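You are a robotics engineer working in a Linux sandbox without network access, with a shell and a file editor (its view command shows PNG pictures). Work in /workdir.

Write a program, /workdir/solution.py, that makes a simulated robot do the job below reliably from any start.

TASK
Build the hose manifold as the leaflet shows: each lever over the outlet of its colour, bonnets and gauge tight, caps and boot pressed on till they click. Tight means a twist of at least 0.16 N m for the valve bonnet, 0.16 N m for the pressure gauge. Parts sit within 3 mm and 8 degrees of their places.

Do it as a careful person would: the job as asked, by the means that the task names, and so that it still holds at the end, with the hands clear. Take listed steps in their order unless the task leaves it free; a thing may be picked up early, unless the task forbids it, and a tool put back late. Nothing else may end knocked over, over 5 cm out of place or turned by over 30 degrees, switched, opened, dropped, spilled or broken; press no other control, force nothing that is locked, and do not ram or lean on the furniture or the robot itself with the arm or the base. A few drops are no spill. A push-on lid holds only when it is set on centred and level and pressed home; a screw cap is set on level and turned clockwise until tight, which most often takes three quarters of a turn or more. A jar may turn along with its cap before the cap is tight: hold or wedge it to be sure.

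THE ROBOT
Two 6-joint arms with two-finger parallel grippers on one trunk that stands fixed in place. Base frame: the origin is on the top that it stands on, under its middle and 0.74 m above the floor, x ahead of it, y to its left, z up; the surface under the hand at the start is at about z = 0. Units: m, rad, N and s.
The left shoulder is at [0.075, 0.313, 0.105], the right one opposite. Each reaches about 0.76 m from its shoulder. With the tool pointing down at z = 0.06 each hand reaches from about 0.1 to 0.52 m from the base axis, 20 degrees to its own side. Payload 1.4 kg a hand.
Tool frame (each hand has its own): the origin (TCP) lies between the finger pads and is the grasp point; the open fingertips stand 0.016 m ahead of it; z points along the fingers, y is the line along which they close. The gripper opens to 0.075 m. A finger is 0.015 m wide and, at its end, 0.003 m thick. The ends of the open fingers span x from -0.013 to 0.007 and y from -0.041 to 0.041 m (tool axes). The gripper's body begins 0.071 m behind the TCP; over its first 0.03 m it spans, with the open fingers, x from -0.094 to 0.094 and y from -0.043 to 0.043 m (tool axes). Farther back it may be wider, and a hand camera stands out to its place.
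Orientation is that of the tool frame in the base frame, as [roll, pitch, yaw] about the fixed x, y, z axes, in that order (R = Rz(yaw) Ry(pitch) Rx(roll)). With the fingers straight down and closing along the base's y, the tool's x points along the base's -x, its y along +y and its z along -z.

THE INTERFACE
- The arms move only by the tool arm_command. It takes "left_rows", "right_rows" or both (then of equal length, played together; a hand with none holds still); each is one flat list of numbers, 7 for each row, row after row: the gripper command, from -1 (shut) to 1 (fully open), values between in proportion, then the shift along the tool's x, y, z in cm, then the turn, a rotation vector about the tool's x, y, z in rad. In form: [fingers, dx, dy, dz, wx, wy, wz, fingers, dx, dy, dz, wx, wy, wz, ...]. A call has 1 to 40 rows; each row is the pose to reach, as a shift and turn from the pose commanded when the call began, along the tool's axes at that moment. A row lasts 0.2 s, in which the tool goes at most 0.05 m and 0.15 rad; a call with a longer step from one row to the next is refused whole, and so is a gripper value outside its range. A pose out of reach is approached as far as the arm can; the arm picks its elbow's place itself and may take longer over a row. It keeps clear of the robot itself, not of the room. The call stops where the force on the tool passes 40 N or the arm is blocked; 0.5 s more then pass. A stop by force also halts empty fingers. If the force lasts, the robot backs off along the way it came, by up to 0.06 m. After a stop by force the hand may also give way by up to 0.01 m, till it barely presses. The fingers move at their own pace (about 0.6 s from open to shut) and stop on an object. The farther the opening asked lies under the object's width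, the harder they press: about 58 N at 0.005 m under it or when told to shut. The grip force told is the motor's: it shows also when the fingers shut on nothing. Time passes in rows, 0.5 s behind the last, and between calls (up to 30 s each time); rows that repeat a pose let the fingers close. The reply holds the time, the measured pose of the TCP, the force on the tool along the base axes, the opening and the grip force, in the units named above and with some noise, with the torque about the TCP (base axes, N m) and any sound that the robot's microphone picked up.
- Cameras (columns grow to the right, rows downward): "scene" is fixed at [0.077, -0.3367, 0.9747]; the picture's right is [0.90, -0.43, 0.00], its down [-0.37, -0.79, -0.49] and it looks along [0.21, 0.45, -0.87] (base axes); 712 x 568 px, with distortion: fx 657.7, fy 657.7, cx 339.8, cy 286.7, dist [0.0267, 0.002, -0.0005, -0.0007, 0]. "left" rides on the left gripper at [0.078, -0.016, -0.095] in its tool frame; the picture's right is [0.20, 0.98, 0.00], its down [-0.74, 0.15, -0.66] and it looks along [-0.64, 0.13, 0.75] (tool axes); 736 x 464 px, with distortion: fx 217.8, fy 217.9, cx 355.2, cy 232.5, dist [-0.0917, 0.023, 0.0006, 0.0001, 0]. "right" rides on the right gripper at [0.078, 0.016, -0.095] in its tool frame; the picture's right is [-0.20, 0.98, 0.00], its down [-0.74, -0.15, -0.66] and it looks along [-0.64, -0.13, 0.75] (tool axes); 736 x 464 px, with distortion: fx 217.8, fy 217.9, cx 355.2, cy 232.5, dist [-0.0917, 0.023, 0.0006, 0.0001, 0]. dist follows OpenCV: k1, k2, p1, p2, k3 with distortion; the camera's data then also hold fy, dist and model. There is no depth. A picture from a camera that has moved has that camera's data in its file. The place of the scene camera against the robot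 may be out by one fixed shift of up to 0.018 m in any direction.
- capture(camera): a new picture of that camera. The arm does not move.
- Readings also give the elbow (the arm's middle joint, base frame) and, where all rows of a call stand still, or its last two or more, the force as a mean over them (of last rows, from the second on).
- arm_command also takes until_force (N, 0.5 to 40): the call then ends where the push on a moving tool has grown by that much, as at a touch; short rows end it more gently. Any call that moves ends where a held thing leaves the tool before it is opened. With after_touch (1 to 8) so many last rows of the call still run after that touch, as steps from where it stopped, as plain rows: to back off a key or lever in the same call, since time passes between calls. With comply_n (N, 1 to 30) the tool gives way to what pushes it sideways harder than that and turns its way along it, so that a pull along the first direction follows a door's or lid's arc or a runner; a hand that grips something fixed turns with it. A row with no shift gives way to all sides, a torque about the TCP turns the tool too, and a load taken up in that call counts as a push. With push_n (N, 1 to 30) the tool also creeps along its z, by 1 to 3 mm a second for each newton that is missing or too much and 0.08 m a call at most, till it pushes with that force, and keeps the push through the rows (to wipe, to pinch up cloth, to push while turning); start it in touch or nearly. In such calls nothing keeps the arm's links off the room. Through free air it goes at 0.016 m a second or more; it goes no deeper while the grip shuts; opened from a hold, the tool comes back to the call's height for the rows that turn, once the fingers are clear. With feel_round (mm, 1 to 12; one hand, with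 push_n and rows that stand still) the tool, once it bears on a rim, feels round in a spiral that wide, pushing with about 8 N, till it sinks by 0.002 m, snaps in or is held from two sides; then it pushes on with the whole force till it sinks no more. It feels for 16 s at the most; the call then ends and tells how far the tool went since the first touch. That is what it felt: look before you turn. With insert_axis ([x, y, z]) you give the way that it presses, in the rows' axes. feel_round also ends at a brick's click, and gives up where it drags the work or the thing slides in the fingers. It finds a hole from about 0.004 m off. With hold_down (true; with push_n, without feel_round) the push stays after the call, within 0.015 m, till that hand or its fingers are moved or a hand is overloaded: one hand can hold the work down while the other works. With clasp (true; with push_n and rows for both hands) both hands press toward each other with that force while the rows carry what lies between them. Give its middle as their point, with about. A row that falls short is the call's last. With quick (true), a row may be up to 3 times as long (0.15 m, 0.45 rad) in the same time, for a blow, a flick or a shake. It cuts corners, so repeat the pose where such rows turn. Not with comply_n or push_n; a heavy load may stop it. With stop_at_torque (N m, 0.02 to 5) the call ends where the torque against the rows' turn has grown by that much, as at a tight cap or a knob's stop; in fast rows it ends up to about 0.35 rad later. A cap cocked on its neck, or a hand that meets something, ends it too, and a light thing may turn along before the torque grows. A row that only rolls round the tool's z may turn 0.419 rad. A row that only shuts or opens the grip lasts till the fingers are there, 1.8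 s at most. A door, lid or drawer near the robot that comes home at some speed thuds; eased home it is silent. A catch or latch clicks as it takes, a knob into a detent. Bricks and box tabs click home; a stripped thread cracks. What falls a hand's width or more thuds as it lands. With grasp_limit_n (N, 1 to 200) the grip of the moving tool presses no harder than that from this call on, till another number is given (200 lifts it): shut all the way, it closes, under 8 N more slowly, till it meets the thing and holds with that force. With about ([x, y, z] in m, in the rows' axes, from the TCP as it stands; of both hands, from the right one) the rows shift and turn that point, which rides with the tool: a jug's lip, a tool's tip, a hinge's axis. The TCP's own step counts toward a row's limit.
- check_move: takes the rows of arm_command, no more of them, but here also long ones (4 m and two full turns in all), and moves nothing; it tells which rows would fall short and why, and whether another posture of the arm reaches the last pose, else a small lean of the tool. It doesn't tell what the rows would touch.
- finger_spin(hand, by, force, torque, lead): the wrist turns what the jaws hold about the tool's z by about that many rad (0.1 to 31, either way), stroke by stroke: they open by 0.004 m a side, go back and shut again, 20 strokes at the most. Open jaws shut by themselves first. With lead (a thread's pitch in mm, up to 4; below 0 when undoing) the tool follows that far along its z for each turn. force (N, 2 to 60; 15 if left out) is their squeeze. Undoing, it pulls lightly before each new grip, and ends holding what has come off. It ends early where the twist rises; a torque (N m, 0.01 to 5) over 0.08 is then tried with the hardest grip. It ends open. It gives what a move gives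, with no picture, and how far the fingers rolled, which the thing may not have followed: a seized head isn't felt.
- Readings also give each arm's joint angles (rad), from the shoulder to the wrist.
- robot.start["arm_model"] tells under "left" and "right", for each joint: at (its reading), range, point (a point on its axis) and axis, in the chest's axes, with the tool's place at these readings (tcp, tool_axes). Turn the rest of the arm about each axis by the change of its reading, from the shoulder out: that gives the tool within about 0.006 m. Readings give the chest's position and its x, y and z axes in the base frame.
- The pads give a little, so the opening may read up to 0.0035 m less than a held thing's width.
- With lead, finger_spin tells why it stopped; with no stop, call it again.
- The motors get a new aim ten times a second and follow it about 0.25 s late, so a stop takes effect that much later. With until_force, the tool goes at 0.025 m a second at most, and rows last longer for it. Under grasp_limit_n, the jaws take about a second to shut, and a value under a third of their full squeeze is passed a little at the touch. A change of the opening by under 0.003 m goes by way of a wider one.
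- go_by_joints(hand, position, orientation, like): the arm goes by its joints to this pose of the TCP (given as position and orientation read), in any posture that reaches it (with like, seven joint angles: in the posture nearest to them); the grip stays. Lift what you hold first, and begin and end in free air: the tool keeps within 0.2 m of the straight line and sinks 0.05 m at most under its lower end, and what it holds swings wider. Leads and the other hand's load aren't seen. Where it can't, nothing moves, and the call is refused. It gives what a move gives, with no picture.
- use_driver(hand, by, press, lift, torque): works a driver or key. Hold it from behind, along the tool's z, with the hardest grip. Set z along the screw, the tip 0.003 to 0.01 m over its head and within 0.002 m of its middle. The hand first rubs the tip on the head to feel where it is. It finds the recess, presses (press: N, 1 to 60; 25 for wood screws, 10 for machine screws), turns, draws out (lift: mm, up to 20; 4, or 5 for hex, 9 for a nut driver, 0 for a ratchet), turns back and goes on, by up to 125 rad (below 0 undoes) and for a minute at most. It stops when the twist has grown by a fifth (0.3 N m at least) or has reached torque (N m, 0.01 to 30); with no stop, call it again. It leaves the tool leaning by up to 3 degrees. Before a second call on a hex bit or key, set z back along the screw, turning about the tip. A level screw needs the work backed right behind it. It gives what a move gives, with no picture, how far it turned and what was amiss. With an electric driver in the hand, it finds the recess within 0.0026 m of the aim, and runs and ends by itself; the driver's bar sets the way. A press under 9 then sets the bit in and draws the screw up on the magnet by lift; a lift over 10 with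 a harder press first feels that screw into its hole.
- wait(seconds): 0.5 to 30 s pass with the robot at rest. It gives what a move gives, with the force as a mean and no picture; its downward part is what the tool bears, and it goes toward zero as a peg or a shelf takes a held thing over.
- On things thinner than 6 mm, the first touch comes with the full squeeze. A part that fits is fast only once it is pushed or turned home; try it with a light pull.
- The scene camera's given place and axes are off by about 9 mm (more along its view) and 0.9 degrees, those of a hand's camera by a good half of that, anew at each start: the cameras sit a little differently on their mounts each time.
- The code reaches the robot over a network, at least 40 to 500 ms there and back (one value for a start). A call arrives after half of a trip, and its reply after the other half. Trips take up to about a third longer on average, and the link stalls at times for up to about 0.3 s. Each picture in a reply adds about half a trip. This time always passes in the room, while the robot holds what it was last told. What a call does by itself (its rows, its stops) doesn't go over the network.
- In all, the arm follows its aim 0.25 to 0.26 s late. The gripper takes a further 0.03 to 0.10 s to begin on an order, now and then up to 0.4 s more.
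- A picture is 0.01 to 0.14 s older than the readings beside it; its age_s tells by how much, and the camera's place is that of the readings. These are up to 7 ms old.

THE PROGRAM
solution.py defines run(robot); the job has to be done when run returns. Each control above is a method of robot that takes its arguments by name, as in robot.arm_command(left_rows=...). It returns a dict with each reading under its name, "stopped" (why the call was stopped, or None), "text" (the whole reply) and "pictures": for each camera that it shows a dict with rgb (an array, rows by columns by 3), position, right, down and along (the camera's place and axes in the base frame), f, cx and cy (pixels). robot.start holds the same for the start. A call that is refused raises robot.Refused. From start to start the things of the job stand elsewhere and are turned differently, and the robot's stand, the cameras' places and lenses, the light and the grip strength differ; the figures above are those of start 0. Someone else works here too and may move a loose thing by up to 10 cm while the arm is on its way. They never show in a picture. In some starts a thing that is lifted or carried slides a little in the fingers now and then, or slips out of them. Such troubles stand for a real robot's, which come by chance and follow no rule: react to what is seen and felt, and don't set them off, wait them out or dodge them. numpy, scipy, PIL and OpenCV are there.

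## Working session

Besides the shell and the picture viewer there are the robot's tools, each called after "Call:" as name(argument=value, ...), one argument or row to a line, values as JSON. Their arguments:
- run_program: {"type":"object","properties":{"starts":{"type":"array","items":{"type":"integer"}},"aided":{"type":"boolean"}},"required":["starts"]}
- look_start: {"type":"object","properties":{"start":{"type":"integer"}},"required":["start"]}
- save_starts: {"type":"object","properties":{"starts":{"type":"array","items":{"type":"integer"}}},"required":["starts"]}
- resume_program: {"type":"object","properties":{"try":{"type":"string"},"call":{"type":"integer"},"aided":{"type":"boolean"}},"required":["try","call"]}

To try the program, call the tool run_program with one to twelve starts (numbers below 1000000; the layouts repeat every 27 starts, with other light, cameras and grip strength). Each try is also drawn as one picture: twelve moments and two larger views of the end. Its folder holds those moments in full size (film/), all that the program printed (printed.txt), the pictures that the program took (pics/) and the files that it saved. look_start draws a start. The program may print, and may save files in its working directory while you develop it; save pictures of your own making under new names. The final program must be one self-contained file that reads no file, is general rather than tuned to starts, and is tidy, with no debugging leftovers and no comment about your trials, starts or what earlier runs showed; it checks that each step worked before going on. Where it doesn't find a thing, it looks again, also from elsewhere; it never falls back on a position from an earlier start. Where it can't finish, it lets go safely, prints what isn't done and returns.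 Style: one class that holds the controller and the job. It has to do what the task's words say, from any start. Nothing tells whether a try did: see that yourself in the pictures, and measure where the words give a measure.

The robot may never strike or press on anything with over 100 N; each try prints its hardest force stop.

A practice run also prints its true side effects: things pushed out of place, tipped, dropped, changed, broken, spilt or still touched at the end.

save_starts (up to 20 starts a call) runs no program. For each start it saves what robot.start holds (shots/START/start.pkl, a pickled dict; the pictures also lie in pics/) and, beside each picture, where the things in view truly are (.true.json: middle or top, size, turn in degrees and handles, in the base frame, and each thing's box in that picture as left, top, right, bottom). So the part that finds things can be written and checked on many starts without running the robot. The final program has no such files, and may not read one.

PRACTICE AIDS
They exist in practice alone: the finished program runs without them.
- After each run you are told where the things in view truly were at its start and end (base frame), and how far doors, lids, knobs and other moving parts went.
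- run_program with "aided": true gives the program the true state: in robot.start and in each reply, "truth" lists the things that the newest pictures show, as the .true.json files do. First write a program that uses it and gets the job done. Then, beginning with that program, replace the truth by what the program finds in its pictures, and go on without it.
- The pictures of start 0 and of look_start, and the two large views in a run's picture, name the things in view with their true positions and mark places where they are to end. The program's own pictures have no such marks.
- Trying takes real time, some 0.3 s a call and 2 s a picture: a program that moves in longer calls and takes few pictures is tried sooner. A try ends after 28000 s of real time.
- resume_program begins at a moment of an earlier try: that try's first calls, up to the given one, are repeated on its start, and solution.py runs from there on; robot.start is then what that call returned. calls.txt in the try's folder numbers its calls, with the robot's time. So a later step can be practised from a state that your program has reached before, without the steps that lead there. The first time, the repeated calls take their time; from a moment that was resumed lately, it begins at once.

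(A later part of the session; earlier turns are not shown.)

Call:
run_program(
  starts=[152,156,159,169,162,163,164,165,166,167,168,170],
)

```text
start 152: the program ran to its end; ended at 2014 s after 1175 calls; force stops 0; side effects: none; picture: runs/045_start152/film.png
truly, at the start (base frame, m): manifold body middle [0.397, 0.161, 0.04], turned -96.0 degrees; gland ring middle [0.472, 0.598, 0.007], turned 32.0 degrees; spacer collar middle [0.205, -0.185, 0.005], turned -79.0 degrees; valve lever middle [0.252, -0.065, 0.008], turned 113.0 degrees; valve plug middle [0.57, 0.527, 0.052], turned -42.0 degrees; gland ring middle [0.142, 0.414, 0.007], turned 45.0 degrees; spacer collar middle [0.579, -0.207, 0.005], turned 173.0 degrees; valve lever middle [0.316, -0.25, 0.008], turned -66.0 degrees; valve plug middle [0.293, 0.616, 0.052], turned 124.0 degrees; gland ring middle [0.236, 0.526, 0.007], turned 31.0 degrees; spacer collar middle [0.351, -0.097, 0.005], turned -28.0 degrees; valve lever middle [0.445, -0.087, 0.008], turned 38.0 degrees; valve bonnet middle [0.436, 0.531, 0.011], turned 1.0 degrees; stem cap middle [0.433, -0.176, 0.007], turned 93.0 degrees; valve bonnet middle [0.237, 0.423, 0.011], turned 177.0 degrees; stem cap middle [0.36, -0.174, 0.007], turned 173.0 degrees
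truly, at the end (base frame, m): manifold body middle [0.397, 0.161, 0.04], turned -96.0 degrees; valve plug middle [0.359, 0.069, 0.068], turned 85.0 degrees; spacer collar middle [0.367, 0.164, 0.088], turned -29.0 degrees; valve lever middle [0.34, 0.262, 0.099], turned -96.0 degrees; spacer collar middle [0.377, 0.259, 0.088], turned -54.0 degrees; valve lever middle [0.33, 0.167, 0.099], turned -95.0 degrees; spacer collar middle [0.358, 0.069, 0.088], turned -13.0 degrees; valve lever middle [0.322, 0.073, 0.099], turned -95.0 degrees; valve bonnet middle [0.358, 0.069, 0.073], turned -51.0 degrees; stem cap middle [0.377, 0.259, 0.118], turned -140.0 degrees; valve bonnet middle [0.377, 0.259, 0.073], turned 156.0 degrees; stem cap middle [0.367, 0.164, 0.118], turned -152.0 degrees; valve bonnet middle [0.368, 0.164, 0.073], turned -151.0 degrees; stem cap middle [0.359, 0.069, 0.118], turned -14.0 degrees; pressure gauge middle [0.449, 0.156, 0.089], turned 51.0 degrees; gauge boot middle [0.449, 0.156, 0.101], turned -61.0 degrees
plug: the plug slipped out of the fingers
The manifold is built.

start 156: the program ran to its end; ended at 2131 s after 1307 calls; force stops 0; side effects: none; picture: runs/045_start156/film.png
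truly, at the start (base frame, m): manifold body middle [0.409, 0.08, 0.04], turned -90.0 degrees; valve plug middle [0.443, 0.383, 0.052], turned -131.0 degrees; valve lever middle [0.457, -0.315, 0.008], turned 167.0 degrees; valve plug middle [0.228, 0.001, 0.052], turned 118.0 degrees; gland ring middle [0.48, 0.318, 0.007], turned -171.0 degrees; spacer collar middle [0.388, -0.255, 0.005], turned -36.0 degrees; valve lever middle [0.231, -0.46, 0.008], turned -55.0 degrees; valve plug middle [0.258, 0.19, 0.052], turned 57.0 degrees; gland ring middle [0.544, 0.401, 0.007], turned 20.0 degrees; spacer collar middle [0.225, -0.325, 0.005], turned 82.0 degrees; valve lever middle [0.027, -0.133, 0.008], turned -51.0 degrees; valve bonnet middle [0.244, 0.37, 0.011], turned -116.0 degrees; stem cap middle [0.461, -0.43, 0.007], turned -56.0 degrees; valve bonnet middle [0.358, 0.369, 0.011], turned 52.0 degrees; stem cap middle [0.152, -0.019, 0.007], turned 4.0 degrees; valve bonnet middle [0.39, 0.274, 0.011], turned -17.0 degrees
truly, at the end (base frame, m): manifold body middle [0.409, 0.08, 0.04], turned -90.0 degrees; spacer collar middle [0.379, -0.015, 0.088], turned -121.0 degrees; valve lever middle [0.342, 0.175, 0.099], turned -91.0 degrees; spacer collar middle [0.38, 0.08, 0.088], turned 41.0 degrees; valve lever middle [0.342, 0.081, 0.099], turned -91.0 degrees; spacer collar middle [0.379, 0.174, 0.088], turned -153.0 degrees; valve lever middle [0.342, -0.013, 0.099], turned -91.0 degrees; valve bonnet middle [0.379, 0.08, 0.073], turned -169.0 degrees; stem cap middle [0.379, 0.175, 0.118], turned 89.0 degrees; valve bonnet middle [0.379, -0.015, 0.073], turned 7.0 degrees; stem cap middle [0.379, -0.015, 0.118], turned 32.0 degrees; valve bonnet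 middle [0.38, 0.175, 0.073], turned -1.0 degrees; stem cap middle [0.379, 0.081, 0.118], turned 110.0 degrees; pressure gauge middle [0.461, 0.08, 0.089], turned -54.0 degrees; gauge boot middle [0.461, 0.08, 0.101], turned 44.0 degrees; gauge holder middle [0.22, 0.12, 0.01], turned -90.0 degrees
gauge: the fingers did not get hold of the gauge
gauge: the fingers did not get hold of the gauge
The manifold is built.

start 159: the program ran to its end; ended at 2163 s after 1308 calls; force stops 0; side effects: none; picture: runs/045_start159/film.png
truly, at the start (base frame, m): manifold body middle [0.482, 0.199, 0.04], turned -91.0 degrees; valve plug middle [0.46, 0.568, 0.052], turned -123.0 degrees; gland ring middle [0.53, 0.592, 0.007], turned -117.0 degrees; spacer collar middle [0.53, 0.017, 0.005], turned 115.0 degrees; valve lever middle [0.557, -0.085, 0.008], turned -163.0 degrees; valve plug middle [0.179, 0.455, 0.052], turned 56.0 degrees; gland ring middle [0.53, 0.417, 0.007], turned -46.0 degrees; spacer collar middle [0.389, -0.154, 0.005], turned -82.0 degrees; valve lever middle [0.333, 0.011, 0.008], turned -80.0 degrees; valve plug middle [0.194, 0.518, 0.052], turned -177.0 degrees; gland ring middle [0.311, 0.173, 0.007], turned 125.0 degrees; spacer collar middle [0.472, -0.109, 0.005], turned 112.0 degrees; valve lever middle [0.182, -0.089, 0.008], turned -121.0 degrees; valve bonnet middle [0.268, 0.402, 0.011], turned -116.0 degrees; stem cap middle [0.238, 0.011, 0.007], turned 90.0 degrees; valve bonnet middle [0.321, 0.518, 0.011], turned -1.0 degrees
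truly, at the end (base frame, m): manifold body middle [0.482, 0.199, 0.04], turned -91.0 degrees; spacer collar middle [0.454, 0.295, 0.088], turned 105.0 degrees; valve lever middle [0.417, 0.295, 0.099], turned -92.0 degrees; spacer collar middle [0.449, 0.105, 0.088], turned -54.0 degrees; valve lever middle [0.415, 0.2, 0.099], turned -91.0 degrees; valve plug middle [0.449, 0.105, 0.068], turned 89.0 degrees; spacer collar middle [0.451, 0.199, 0.088], turned 144.0 degrees; valve lever middle [0.412, 0.105, 0.099], turned -91.0 degrees; valve bonnet middle [0.452, 0.2, 0.073], turned -141.0 degrees; stem cap middle [0.449, 0.105, 0.118], turned 123.0 degrees; valve bonnet middle [0.454, 0.295, 0.073], turned -26.0 degrees; stem cap middle [0.454, 0.295, 0.118], turned 6.0 degrees; valve bonnet middle [0.449, 0.105, 0.073], turned -99.0 degrees; stem cap middle [0.452, 0.199, 0.118], turned 26.0 degrees; pressure gauge middle [0.534, 0.198, 0.089], turned 15.0 degrees; gauge boot middle [0.534, 0.198, 0.101], turned 17.0 degrees
The manifold is built.

start 169: the program ran to its end; ended at 2490 s after 1957 calls; force stops 0; side effects: none; picture: runs/045_start169/film.png
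truly, at the start (base frame, m): manifold body middle [0.462, 0.313, 0.04], turned -87.0 degrees; valve plug middle [0.152, 0.332, 0.052], turned 139.0 degrees; gland ring middle [0.259, 0.173, 0.007], turned -87.0 degrees; spacer collar middle [0.32, 0.001, 0.005], turned 59.0 degrees; valve lever middle [0.375, 0.114, 0.008], turned 131.0 degrees; valve plug middle [0.359, 0.55, 0.052], turned 94.0 degrees; gland ring middle [0.534, 0.495, 0.007], turned -47.0 degrees; spacer collar middle [0.642, -0.021, 0.005], turned -151.0 degrees; valve lever middle [0.467, -0.093, 0.008], turned -94.0 degrees; valve plug middle [0.379, 0.485, 0.052], turned 140.0 degrees; gland ring middle [0.557, 0.752, 0.007], turned 110.0 degrees; spacer collar middle [0.626, -0.096, 0.005], turned -46.0 degrees; valve lever middle [0.483, 0.013, 0.008], turned 167.0 degrees; valve bonnet middle [0.338, 0.653, 0.011], turned -2.0 degrees; stem cap middle [0.373, -0.135, 0.007], turned 35.0 degrees; valve bonnet middle [0.702, 0.659, 0.011], turned 159.0 degrees
truly, at the end (base frame, m): manifold body middle [0.462, 0.313, 0.04], turned -87.0 degrees; spacer collar middle [0.436, 0.217, 0.088], turned 91.0 degrees; valve lever middle [0.39, 0.404, 0.099], turned -87.0 degrees; spacer collar middle [0.431, 0.312, 0.088], turned -30.0 degrees; valve lever middle [0.394, 0.31, 0.099], turned -87.0 degrees; spacer collar middle [0.427, 0.406, 0.088], turned 128.0 degrees; valve lever middle [0.4, 0.215, 0.099], turned -87.0 degrees; valve bonnet middle [0.437, 0.217, 0.073], turned -49.0 degrees; stem cap middle [0.427, 0.406, 0.118], turned 104.0 degrees; valve bonnet middle [0.432, 0.312, 0.073], turned 145.0 degrees; stem cap middle [0.437, 0.217, 0.118], turned 1.0 degrees; valve bonnet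 middle [0.427, 0.407, 0.073], turned 69.0 degrees; stem cap middle [0.431, 0.312, 0.118], turned -39.0 degrees; pressure gauge middle [0.514, 0.316, 0.089], turned 121.0 degrees; gauge boot middle [0.514, 0.316, 0.101], turned 69.0 degrees; gauge holder middle [0.237, 0.372, 0.01], turned -70.0 degrees
yellow lever: the yellow lever slipped out of the fingers
cap: the arm was stopped on its way
The manifold is built.

start 162: the program ran to its end; ended at 2085 s after 1194 calls; force stops 0; side effects: none; picture: runs/045_start162/film.png
truly, at the start (base frame, m): manifold body middle [0.476, 0.174, 0.04], turned -87.0 degrees; valve plug middle [0.176, 0.573, 0.052], turned 69.0 degrees; gland ring middle [0.437, 0.579, 0.007], turned 124.0 degrees; spacer collar middle [0.436, -0.189, 0.005], turned -149.0 degrees; valve plug middle [0.251, 0.652, 0.052], turned -1.0 degrees; gland ring middle [0.318, 0.483, 0.007], turned 70.0 degrees; spacer collar middle [0.248, -0.268, 0.005], turned -165.0 degrees; valve lever middle [0.521, -0.196, 0.008], turned 142.0 degrees; valve plug middle [0.598, 0.52, 0.052], turned -126.0 degrees; gland ring middle [0.548, 0.399, 0.007], turned 88.0 degrees; spacer collar middle [0.222, -0.209, 0.005], turned 43.0 degrees; valve lever middle [0.358, -0.106, 0.008], turned 10.0 degrees; valve bonnet middle [0.24, 0.378, 0.011], turned 92.0 degrees; stem cap middle [0.226, 0.185, 0.007], turned -16.0 degrees; valve bonnet middle [0.474, 0.449, 0.011], turned 129.0 degrees; stem cap middle [0.194, 0.034, 0.007], turned -19.0 degrees
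truly, at the end (base frame, m): manifold body middle [0.476, 0.174, 0.04], turned -87.0 degrees; spacer collar middle [0.446, 0.172, 0.088], turned -34.0 degrees; valve lever middle [0.404, 0.266, 0.099], turned -87.0 degrees; valve plug middle [0.451, 0.078, 0.068], turned -87.0 degrees; spacer collar middle [0.441, 0.267, 0.088], turned -17.0 degrees; valve lever middle [0.409, 0.17, 0.099], turned -87.0 degrees; spacer collar middle [0.451, 0.078, 0.088], turned 87.0 degrees; valve lever middle [0.414, 0.077, 0.099], turned -87.0 degrees; valve bonnet middle [0.441, 0.267, 0.073], turned 66.0 degrees; stem cap middle [0.446, 0.172, 0.118], turned -14.0 degrees; valve bonnet middle [0.451, 0.077, 0.073], turned 96.0 degrees; stem cap middle [0.451, 0.078, 0.118], turned 15.0 degrees; valve bonnet middle [0.446, 0.172, 0.073], turned -36.0 degrees; stem cap middle [0.441, 0.267, 0.118], turned 172.0 degrees; pressure gauge middle [0.528, 0.176, 0.089], turned 44.0 degrees; gauge boot middle [0.528, 0.176, 0.101], turned -34.0 degrees
The manifold is built.

start 163: the program ran to its end; ended at 1907 s after 1161 calls; force stops 0; side effects: none; picture: runs/045_start163/film.png
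truly, at the start (base frame, m): manifold body middle [0.424, 0.191, 0.04], turned -91.0 degrees; valve plug middle [0.18, 0.533, 0.052], turned 85.0 degrees; gland ring middle [0.411, 0.477, 0.007], turned -118.0 degrees; spacer collar middle [0.586, -0.097, 0.005], turned -21.0 degrees; valve lever middle [0.396, -0.142, 0.008], turned 132.0 degrees; valve plug middle [0.277, 0.129, 0.052], turned -178.0 degrees; gland ring middle [0.383, 0.364, 0.007], turned 83.0 degrees; spacer collar middle [0.194, 0.104, 0.005], turned 115.0 degrees; valve lever middle [0.569, -0.249, 0.008], turned -25.0 degrees; valve plug middle [0.644, 0.542, 0.052], turned -103.0 degrees; gland ring middle [0.51, 0.552, 0.007], turned -149.0 degrees; spacer collar middle [0.515, -0.025, 0.005], turned -50.0 degrees; valve lever middle [0.209, -0.069, 0.008], turned -109.0 degrees; valve bonnet middle [0.535, 0.426, 0.011], turned -103.0 degrees; stem cap middle [0.47, -0.257, 0.007], turned 74.0 degrees; valve bonnet middle [0.251, 0.531, 0.011], turned 153.0 degrees
truly, at the end (base frame, m): manifold body middle [0.424, 0.191, 0.04], turned -91.0 degrees; spacer collar middle [0.395, 0.286, 0.088], turned 74.0 degrees; valve lever middle [0.358, 0.286, 0.099], turned -91.0 degrees; valve plug middle [0.392, 0.096, 0.068], turned 89.0 degrees; spacer collar middle [0.393, 0.096, 0.088], turned 141.0 degrees; valve lever middle [0.357, 0.191, 0.099], turned -91.0 degrees; spacer collar middle [0.394, 0.191, 0.088], turned -63.0 degrees; valve lever middle [0.355, 0.098, 0.099], turned -91.0 degrees; valve bonnet middle [0.395, 0.286, 0.073], turned -103.0 degrees; stem cap middle [0.395, 0.191, 0.118], turned -160.0 degrees; valve bonnet middle [0.393, 0.096, 0.073], turned 88.0 degrees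; stem cap middle [0.392, 0.096, 0.118], turned -26.0 degrees; valve bonnet middle [0.394, 0.191, 0.073], turned -19.0 degrees; stem cap middle [0.395, 0.286, 0.118], turned -115.0 degrees; pressure gauge middle [0.476, 0.19, 0.089], turned 155.0 degrees; gauge boot middle [0.476, 0.19, 0.101], turned -68.0 degrees
The manifold is built.

start 164: the program ran to its end; ended at 1851 s after 1104 calls; force stops 0; side effects: none; picture: runs/045_start164/film.png
truly, at the start (base frame, m): manifold body middle [0.447, 0.251, 0.04], turned -83.0 degrees; valve plug middle [0.348, 0.48, 0.052], turned 50.0 degrees; gland ring middle [0.176, 0.545, 0.007], turned 108.0 degrees; spacer collar middle [0.395, -0.067, 0.005], turned -9.0 degrees; valve lever middle [0.455, -0.113, 0.008], turned 174.0 degrees; valve plug middle [0.28, 0.455, 0.052], turned 138.0 degrees; gland ring middle [0.31, 0.551, 0.007], turned 14.0 degrees; spacer collar middle [0.577, -0.13, 0.005], turned 89.0 degrees; valve lever middle [0.342, -0.178, 0.008], turned -177.0 degrees; valve plug middle [0.288, 0.158, 0.052], turned 31.0 degrees; gland ring middle [0.452, 0.532, 0.007], turned 134.0 degrees; spacer collar middle [0.302, -0.017, 0.005], turned -32.0 degrees; valve lever middle [0.495, -0.278, 0.008], turned -148.0 degrees; stem cap middle [0.123, -0.157, 0.007], turned -124.0 degrees; valve bonnet middle [0.281, 0.384, 0.011], turned -76.0 degrees; stem cap middle [0.277, -0.077, 0.007], turned 9.0 degrees
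truly, at the end (base frame, m): manifold body middle [0.447, 0.251, 0.04], turned -83.0 degrees; spacer collar middle [0.417, 0.248, 0.088], turned 31.0 degrees; valve lever middle [0.369, 0.337, 0.099], turned -83.0 degrees; spacer collar middle [0.406, 0.342, 0.088], turned -130.0 degrees; valve lever middle [0.381, 0.243, 0.099], turned -83.0 degrees; valve plug middle [0.428, 0.154, 0.068], turned -84.0 degrees; spacer collar middle [0.428, 0.153, 0.088], turned -2.0 degrees; valve lever middle [0.391, 0.15, 0.099], turned -84.0 degrees; valve bonnet middle [0.406, 0.342, 0.073], turned -79.0 degrees; stem cap middle [0.406, 0.342, 0.118], turned -35.0 degrees; valve bonnet middle [0.417, 0.247, 0.073], turned -138.0 degrees; stem cap middle [0.417, 0.248, 0.118], turned 61.0 degrees; valve bonnet middle [0.428, 0.153, 0.073], turned 0.0 degrees; stem cap middle [0.428, 0.154, 0.118], turned -102.0 degrees; pressure gauge middle [0.498, 0.257, 0.089], turned -128.0 degrees; gauge boot middle [0.498, 0.257, 0.101], turned -35.0 degrees
The manifold is built.

start 165: the program ran to its end; ended at 2057 s after 1141 calls; force stops 0; side effects: none; picture: runs/045_start165/film.png
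truly, at the start (base frame, m): manifold body middle [0.444, 0.2, 0.04], turned -90.0 degrees; gland ring middle [0.407, 0.362, 0.007], turned 7.0 degrees; spacer collar middle [0.512, -0.233, 0.005], turned -171.0 degrees; valve lever middle [0.331, -0.297, 0.008], turned 78.0 degrees; valve plug middle [0.161, 0.227, 0.052], turned -58.0 degrees; gland ring middle [0.544, 0.626, 0.007], turned -154.0 degrees; spacer collar middle [0.239, 0.194, 0.005], turned -35.0 degrees; valve lever middle [0.581, -0.046, 0.008], turned 91.0 degrees; valve plug middle [0.409, 0.69, 0.052], turned 144.0 degrees; gland ring middle [0.454, 0.611, 0.007], turned -95.0 degrees; spacer collar middle [0.31, -0.091, 0.005], turned -2.0 degrees; valve lever middle [0.394, -0.013, 0.008], turned 32.0 degrees; valve bonnet middle [0.549, 0.515, 0.011], turned 52.0 degrees; stem cap middle [0.496, -0.117, 0.007], turned 96.0 degrees; valve bonnet middle [0.444, 0.431, 0.011], turned -71.0 degrees; stem cap middle [0.364, -0.225, 0.007], turned -20.0 degrees
truly, at the end (base frame, m): manifold body middle [0.444, 0.2, 0.04], turned -90.0 degrees; spacer collar middle [0.414, 0.294, 0.088], turned -30.0 degrees; valve lever middle [0.376, 0.294, 0.099], turned -90.0 degrees; spacer collar middle [0.415, 0.104, 0.088], turned -33.0 degrees; valve lever middle [0.377, 0.199, 0.099], turned -90.0 degrees; valve plug middle [0.414, 0.104, 0.068], turned 90.0 degrees; spacer collar middle [0.414, 0.199, 0.088], turned 41.0 degrees; valve lever middle [0.377, 0.104, 0.099], turned -90.0 degrees; valve bonnet middle [0.414, 0.294, 0.073], turned 46.0 degrees; stem cap middle [0.414, 0.199, 0.118], turned -152.0 degrees; valve bonnet middle [0.415, 0.104, 0.073], turned -101.0 degrees; stem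 cap middle [0.414, 0.294, 0.118], turned 116.0 degrees; valve bonnet middle [0.414, 0.199, 0.073], turned 12.0 degrees; stem cap middle [0.414, 0.104, 0.118], turned 152.0 degrees; pressure gauge middle [0.496, 0.2, 0.089], turned 80.0 degrees; gauge boot middle [0.496, 0.2, 0.101], turned 75.0 degrees
The manifold is built.

start 166: the program ran to its end; ended at 2110 s after 1312 calls; force stops 0; side effects: none; picture: runs/045_start166/film.png
truly, at the start (base frame, m): manifold body middle [0.44, 0.3, 0.04], turned -90.0 degrees; valve plug middle [0.463, 0.798, 0.052], turned -173.0 degrees; gland ring middle [0.444, 0.5, 0.007], turned -138.0 degrees; spacer collar middle [0.203, 0.316, 0.005], turned 74.0 degrees; valve lever middle [0.18, -0.148, 0.008], turned 12.0 degrees; valve plug middle [0.204, 0.438, 0.052], turned 48.0 degrees; gland ring middle [0.309, 0.582, 0.007], turned -152.0 degrees; spacer collar middle [0.242, 0.187, 0.005], turned 130.0 degrees; valve lever middle [0.349, -0.067, 0.008], turned 138.0 degrees; valve plug middle [0.583, 0.545, 0.052], turned 94.0 degrees; gland ring middle [0.361, 0.51, 0.007], turned 149.0 degrees; spacer collar middle [0.457, 0.128, 0.005], turned 13.0 degrees; valve lever middle [0.533, -0.184, 0.008], turned 87.0 degrees; valve bonnet middle [0.367, 0.782, 0.011], turned -83.0 degrees; stem cap middle [0.3, 0.123, 0.007], turned 140.0 degrees; valve bonnet middle [0.39, 0.601, 0.011], turned 142.0 degrees
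truly, at the end (base frame, m): manifold body middle [0.44, 0.3, 0.04], turned -90.0 degrees; spacer collar middle [0.41, 0.3, 0.088], turned 39.0 degrees; valve lever middle [0.373, 0.395, 0.099], turned -90.0 degrees; spacer collar middle [0.409, 0.395, 0.088], turned -179.0 degrees; valve lever middle [0.373, 0.3, 0.099], turned -90.0 degrees; spacer collar middle [0.41, 0.205, 0.088], turned 133.0 degrees; valve lever middle [0.372, 0.206, 0.099], turned -90.0 degrees; valve bonnet middle [0.41, 0.205, 0.073], turned -146.0 degrees; stem cap middle [0.41, 0.395, 0.118], turned -168.0 degrees; valve bonnet middle [0.41, 0.395, 0.073], turned 133.0 degrees; stem cap middle [0.41, 0.299, 0.118], turned 76.0 degrees; valve bonnet middle [0.41, 0.3, 0.073], turned -166.0 degrees; stem cap middle [0.409, 0.205, 0.118], turned 147.0 degrees; pressure gauge middle [0.492, 0.3, 0.089], turned 53.0 degrees; gauge boot middle [0.492, 0.3, 0.101], turned -39.0 degrees; gauge holder middle [0.27, 0.37, 0.01], turned -90.0 degrees
bonnet: the arm was stopped on its way
The manifold is built.

start 167: the program ran to its end; ended at 2008 s after 1104 calls; force stops 0; side effects: none; picture: runs/045_start167/film.png
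truly, at the start (base frame, m): manifold body middle [0.43, 0.206, 0.04], turned -90.0 degrees; valve plug middle [0.529, 0.446, 0.052], turned -98.0 degrees; gland ring middle [0.361, 0.394, 0.007], turned 14.0 degrees; spacer collar middle [0.298, 0.047, 0.005], turned -19.0 degrees; valve lever middle [0.165, -0.084, 0.008], turned 5.0 degrees; valve plug middle [0.434, 0.394, 0.052], turned 21.0 degrees; gland ring middle [0.313, 0.492, 0.007], turned -6.0 degrees; spacer collar middle [0.29, -0.32, 0.005], turned -179.0 degrees; valve lever middle [0.482, -0.177, 0.008], turned 118.0 degrees; valve plug middle [0.49, 0.383, 0.052], turned -100.0 degrees; gland ring middle [0.539, 0.603, 0.007], turned 68.0 degrees; spacer collar middle [0.571, 0.076, 0.005], turned 35.0 degrees; valve lever middle [0.439, -0.057, 0.008], turned -20.0 degrees; valve bonnet middle [0.258, 0.39, 0.011], turned 127.0 degrees; stem cap middle [0.329, -0.041, 0.007], turned 130.0 degrees; valve bonnet middle [0.444, 0.598, 0.011], turned -94.0 degrees
truly, at the end (base frame, m): manifold body middle [0.43, 0.206, 0.04], turned -90.0 degrees; spacer collar middle [0.399, 0.111, 0.088], turned 27.0 degrees; valve lever middle [0.363, 0.302, 0.099], turned -90.0 degrees; spacer collar middle [0.4, 0.207, 0.088], turned -76.0 degrees; valve lever middle [0.362, 0.208, 0.099], turned -91.0 degrees; valve plug middle [0.399, 0.112, 0.068], turned 89.0 degrees; spacer collar middle [0.401, 0.302, 0.088], turned 136.0 degrees; valve lever middle [0.362, 0.112, 0.099], turned -91.0 degrees; valve bonnet middle [0.401, 0.302, 0.073], turned 121.0 degrees; stem cap middle [0.399, 0.112, 0.118], turned 152.0 degrees; valve bonnet middle [0.4, 0.112, 0.073], turned -142.0 degrees; stem cap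 middle [0.401, 0.302, 0.118], turned -160.0 degrees; valve bonnet middle [0.4, 0.207, 0.073], turned -110.0 degrees; stem cap middle [0.4, 0.207, 0.118], turned -170.0 degrees; pressure gauge middle [0.482, 0.206, 0.089], turned 138.0 degrees; gauge boot middle [0.482, 0.206, 0.101], turned 172.0 degrees
The manifold is built.

start 168: the program ran to its end; ended at 930 s after 548 calls; force stops 1, the hardest at 40 N; side effects: none; picture: runs/045_start168/film.png
truly, at the start (base frame, m): manifold body middle [0.454, 0.225, 0.04], turned 177.0 degrees; valve plug middle [0.171, 0.214, 0.052], turned -111.0 degrees; gland ring middle [0.53, 0.494, 0.007], turned 19.0 degrees; spacer collar middle [0.23, -0.12, 0.005], turned 72.0 degrees; valve lever middle [0.144, -0.003, 0.008], turned 161.0 degrees; valve plug middle [0.341, 0.538, 0.052], turned -95.0 degrees; gland ring middle [0.452, 0.375, 0.007], turned -88.0 degrees; spacer collar middle [0.323, 0.028, 0.005], turned 78.0 degrees; valve lever middle [0.276, 0.083, 0.008], turned 90.0 degrees; valve plug middle [0.677, 0.577, 0.052], turned 128.0 degrees; gland ring middle [0.63, 0.642, 0.007], turned 21.0 degrees; spacer collar middle [0.411, -0.096, 0.005], turned 108.0 degrees; valve lever middle [0.449, 0.011, 0.008], turned -49.0 degrees; valve bonnet middle [0.311, 0.629, 0.011], turned -118.0 degrees; stem cap middle [0.291, -0.069, 0.007], turned -67.0 degrees; valve bonnet middle [0.443, 0.598, 0.011], turned -88.0 degrees
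truly, at the end (base frame, m): manifold body middle [0.455, 0.225, 0.04], turned 177.0 degrees; valve plug middle [0.552, 0.25, 0.068], turned -80.0 degrees; gland ring middle [0.53, 0.494, 0.007], turned 19.0 degrees; spacer collar middle [0.23, -0.12, 0.005], turned 72.0 degrees; valve lever middle [0.144, -0.003, 0.008], turned 161.0 degrees; valve plug middle [0.141, 0.634, 0.016], turned 0.0 degrees; gland ring middle [0.452, 0.375, 0.007], turned -88.0 degrees; spacer collar middle [0.323, 0.028, 0.005], turned 78.0 degrees; valve lever middle [0.276, 0.083, 0.008], turned 90.0 degrees; valve plug middle [0.456, 0.255, 0.068], turned 97.0 degrees; gland ring middle [0.63, 0.642, 0.007], turned 21.0 degrees; spacer collar middle [0.411, -0.096, 0.005], turned 108.0 degrees; valve lever middle [0.449, 0.011, 0.008], turned -49.0 degrees; valve bonnet middle [0.311, 0.629, 0.011], turned -118.0 degrees; stem cap middle [0.291, -0.069, 0.007], turned -67.0 degrees; valve bonnet middle [0.443, 0.598, 0.011], turned -88.0 degrees
plug: the plug would not go on
plug: the plug would not go on
Stopped, as no plug is within reach. Not done: plug (blue), ring (green), ring (yellow), ring (blue), bonnet (green), bonnet (yellow), bonnet (blue), gauge (port), boot (port), collar (green), collar (yellow), collar (blue), green lever (green), yellow lever (yellow), blue lever (blue), cap (green), cap (yellow), cap (blue).

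start 170: the program ran to its end; ended at 1863 s after 1125 calls; force stops 0; side effects: none; picture: runs/045_start170/film.png
truly, at the start (base frame, m): manifold body middle [0.468, 0.269, 0.04], turned -90.0 degrees; valve plug middle [0.34, 0.445, 0.052], turned 42.0 degrees; gland ring middle [0.312, 0.613, 0.007], turned -123.0 degrees; spacer collar middle [0.442, -0.001, 0.005], turned 39.0 degrees; valve lever middle [0.151, 0.018, 0.008], turned 136.0 degrees; valve plug middle [0.189, 0.296, 0.052], turned 150.0 degrees; gland ring middle [0.351, 0.691, 0.007], turned -107.0 degrees; spacer collar middle [0.285, 0.068, 0.005], turned -5.0 degrees; valve lever middle [0.362, -0.137, 0.008], turned -7.0 degrees; valve plug middle [0.317, 0.55, 0.052], turned -30.0 degrees; gland ring middle [0.208, 0.596, 0.007], turned 156.0 degrees; spacer collar middle [0.231, 0.069, 0.005], turned -80.0 degrees; valve lever middle [0.448, -0.115, 0.008], turned -107.0 degrees; valve bonnet middle [0.118, 0.418, 0.011], turned -84.0 degrees; stem cap middle [0.163, 0.097, 0.007], turned 16.0 degrees; valve bonnet middle [0.513, 0.702, 0.011], turned 83.0 degrees
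truly, at the end (base frame, m): manifold body middle [0.468, 0.269, 0.04], turned -90.0 degrees; spacer collar middle [0.438, 0.175, 0.088], turned 58.0 degrees; valve lever middle [0.401, 0.364, 0.099], turned -90.0 degrees; spacer collar middle [0.438, 0.364, 0.088], turned 57.0 degrees; valve lever middle [0.401, 0.269, 0.099], turned -90.0 degrees; spacer collar middle [0.438, 0.269, 0.088], turned -3.0 degrees; valve lever middle [0.4, 0.175, 0.099], turned -90.0 degrees; valve bonnet middle [0.438, 0.269, 0.073], turned -91.0 degrees; stem cap middle [0.438, 0.269, 0.118], turned 74.0 degrees; valve bonnet middle [0.438, 0.364, 0.073], turned 67.0 degrees; stem cap middle [0.438, 0.364, 0.118], turned 64.0 degrees; valve bonnet middle [0.438, 0.174, 0.073], turned -145.0 degrees; stem cap middle [0.438, 0.175, 0.118], turned 11.0 degrees; pressure gauge middle [0.52, 0.269, 0.089], turned 72.0 degrees; gauge boot middle [0.52, 0.269, 0.101], turned 173.0 degrees; gauge holder middle [0.27, 0.32, 0.01], turned -90.0 degrees
The manifold is built.
```

```bash
cd /workdir; ls runs/045_start168/pics | grep png | tr '\n' ' ' | cut -c1-2500; echo; awk '{print $1,$2,$4}' runs/045_start168/calls.txt | grep -v arm_command | tr '\n' ';' | sed 's/ capture//g' | cut -c1-3000; cp runs/045_start168/film.png v/a.png
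```

```text
000_left.png 000_right.png 000_scene.png 011_right.png 013_right.png 016_right.png 018_right.png 021_right.png 024_right.png 026_right.png 029_right.png 032_right.png 034_right.png 037_right.png 039_right.png 044_left.png 046_left.png 049_left.png 051_left.png 054_left.png 056_left.png 059_left.png 061_left.png 064_left.png 066_left.png 069_left.png 071_left.png 073_left.png 076_left.png 078_left.png 081_left.png 083_left.png 086_left.png 088_left.png 092_left.png 095_left.png 102_left.png 112_left.png 153_left.png 225_left.png 239_left.png 241_left.png 243_left.png 245_left.png 299_left.png 302_left.png 311_left.png 313_left.png 322_left.png 331_left.png 370_left.png 440_left.png 453_left.png 455_left.png 457_left.png 459_left.png 461_left.png 464_left.png 470_left.png 472_left.png 475_left.png 487_left.png 489_left.png 493_left.png 501_left.png 503_left.png 512_left.png 515_left.png 522_left.png 524_left.png 527_left.png 539_left.png 542_left.png 544_left.png 546_left.png 548_left.png 550_left.png 552_left.png 554_left.png 557_left.png 559_left.png 561_left.png 563_left.png 565_left.png 567_left.png 569_left.png 571_left.png 573_left.png 576_left.png 578_left.png 580_left.png 582_left.png 584_left.png 586_left.png 588_left.png 590_left.png 592_left.png 595_left.png 

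2 3.0 go_by_joints;5 10.3 go_by_joints;8 21.2;10 24.5;12 29.2;14 33.2;16 37.5;18 42.5;20 45.2;22 49.5;24 55.8;26 60.4;28 63.0;30 66.3;33 79.1;35 83.4;37 87.5;39 92.1;41 96.7;43 99.4;45 103.9;47 107.0;49 111.4;51 116.1;53 119.8;55 123.0;57 125.2;59 130.0;61 134.1;63 137.4;65 140.7;67 176.0;69 179.3;73 185.1;75 191.6;81 199.0;90 209.8;127 257.0;194 350.3;206 372.4;208 376.4;210 381.5;212 390.6;213 392.0 check_move;214 392.4 check_move;215 392.9 check_move;216 393.4 check_move;217 393.9 check_move;218 394.3 check_move;219 394.7 check_move;220 395.3 check_move;221 395.7 check_move;222 396.1 check_move;223 396.6 check_move;224 396.9 check_move;225 397.3 check_move;226 397.8 check_move;227 398.3 check_move;228 399.0 check_move;229 399.4 check_move;230 399.9 check_move;231 400.3 check_move;232 400.7 check_move;233 401.1 check_move;234 401.8 check_move;235 402.3 check_move;236 402.8 check_move;237 403.2 check_move;238 403.6 check_move;239 404.1 check_move;240 404.5 check_move;241 405.0 check_move;242 405.4 check_move;243 405.8 check_move;244 406.2 check_move;245 406.7 check_move;246 407.1 check_move;247 407.6 check_move;248 408.0 check_move;249 408.4 check_move;250 408.9 check_move;251 409.3 check_move;252 409.8 check_move;253 410.2 check_move;254 410.6 check_move;255 411.0 check_move;256 411.4 check_move;257 411.9 check_move;258 412.4 check_move;259 412.7 check_move;260 416.6 check_move;261 417.0 check_move;264 427.5;267 432.1;275 443.0;277 449.8;285 459.5;294 470.6;331 517.4;396 602.8 go_by_joints;398 609.7;410 630.9;412 634.8;414 639.7;416 647.0;418 652.0;421 656.8;426 664.1;428 671.1;431 674.1;443 691.4;445 698.2;448 703.1;456 714.0;458 721.1;467 735.2;469 738.7;476 748.1;478 755.0;481 758.0;493 775.7;495 781.4;497 787.3;499 793.5;501 800.4;503 807.0;505 812.0;507 819.3;509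 823.4;511 828.5;513 833.8;515 839.2;517 843.1;519 846.5;521 852.2;523 859.6;525 865.4;527 871.8;529 879.1;531 885.6;533 890.9;535 897.3;537 901.3;539 906.5;541 912.1;543 917.2;545 921.1;
```

View /workdir/v/a.png

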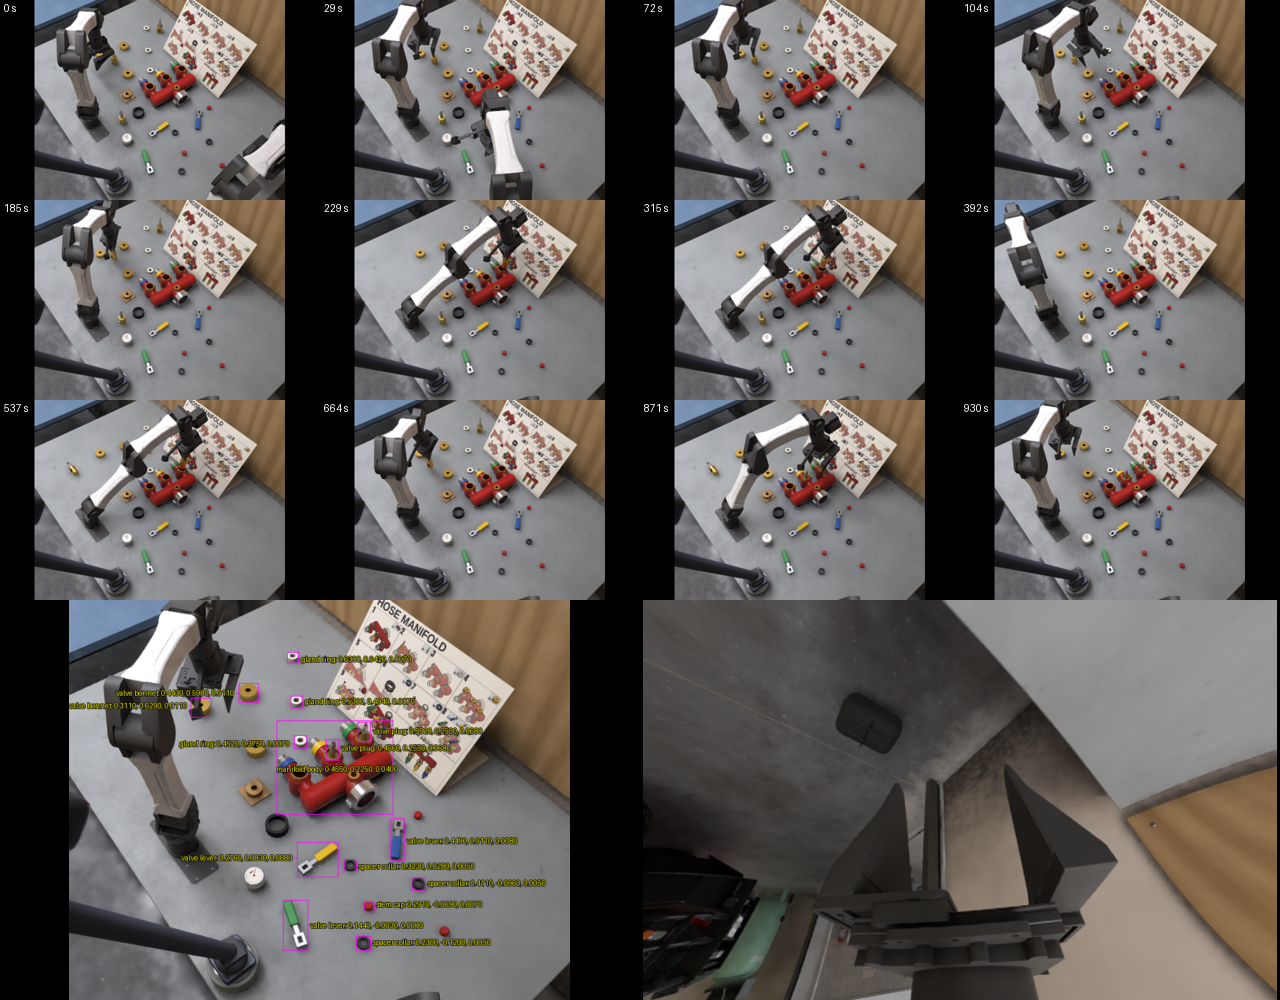

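```bash
cd /workdir; ls; wc -l src/*.py solution.py; cmp solution.py old/solution_045.py && echo same; cat runs/045_start168/printed.txt | head -40
```

```text
__pycache__
c6.pkl
dev.py
e1.py
e2.py
ed.py
fin.py
final.py
kin.py
lag.py
lay.py
lg.py
lint.py
main.py
mk.sh
mont.py
off.py
old
ortho.py
p1.py
p2.py
p3.py
p4.py
pics
pk.py
qq.py
rec.py
runs
s1.py
s2.py
s3.py
s4.py
s5.py
s6.py
s7.py
seg.sh
sh.py
shots
shp.py
solution.py
src
start0
sum.sh
t1.py
t2.py
t3.py
t4.py
t5.py
t6.py
t7.py
t8.py
t9.py
tm.py
tr.py
tz.py
u1.py
u10.py
u11.py
u12.py
u2.py
u3.py
u4.py
u5.py
u6.py
u7.py
u8.py
u9.py
v
v1.py
v2.py
vis0.py
vw.py
w1.py
w2.py
w3.py
w4.py
w5.py
w6.py
w7.py
w8.py
w9.py
x1.py
x2.py
x3.py
x4.py
x5.py
x6.py
x7.py
x8.py
y1.py
y2.py
y3.py
y4.py
y5.py
y6.py
y7.py
   129 src/a_head.py
   354 src/b_shapes.py
   311 src/c_motion.py
   236 src/d_see.py
   895 src/e_job.py
  1870 solution.py
  3795 total
same
plug: the plug would not go on
plug: the plug would not go on
Stopped, as no plug is within reach. Not done: plug (blue), ring (green), ring (yellow), ring (blue), bonnet (green), bonnet (yellow), bonnet (blue), gauge (port), boot (port), collar (green), collar (yellow), collar (blue), green lever (green), yellow lever (yellow), blue lever (blue), cap (green), cap (yellow), cap (blue).
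```

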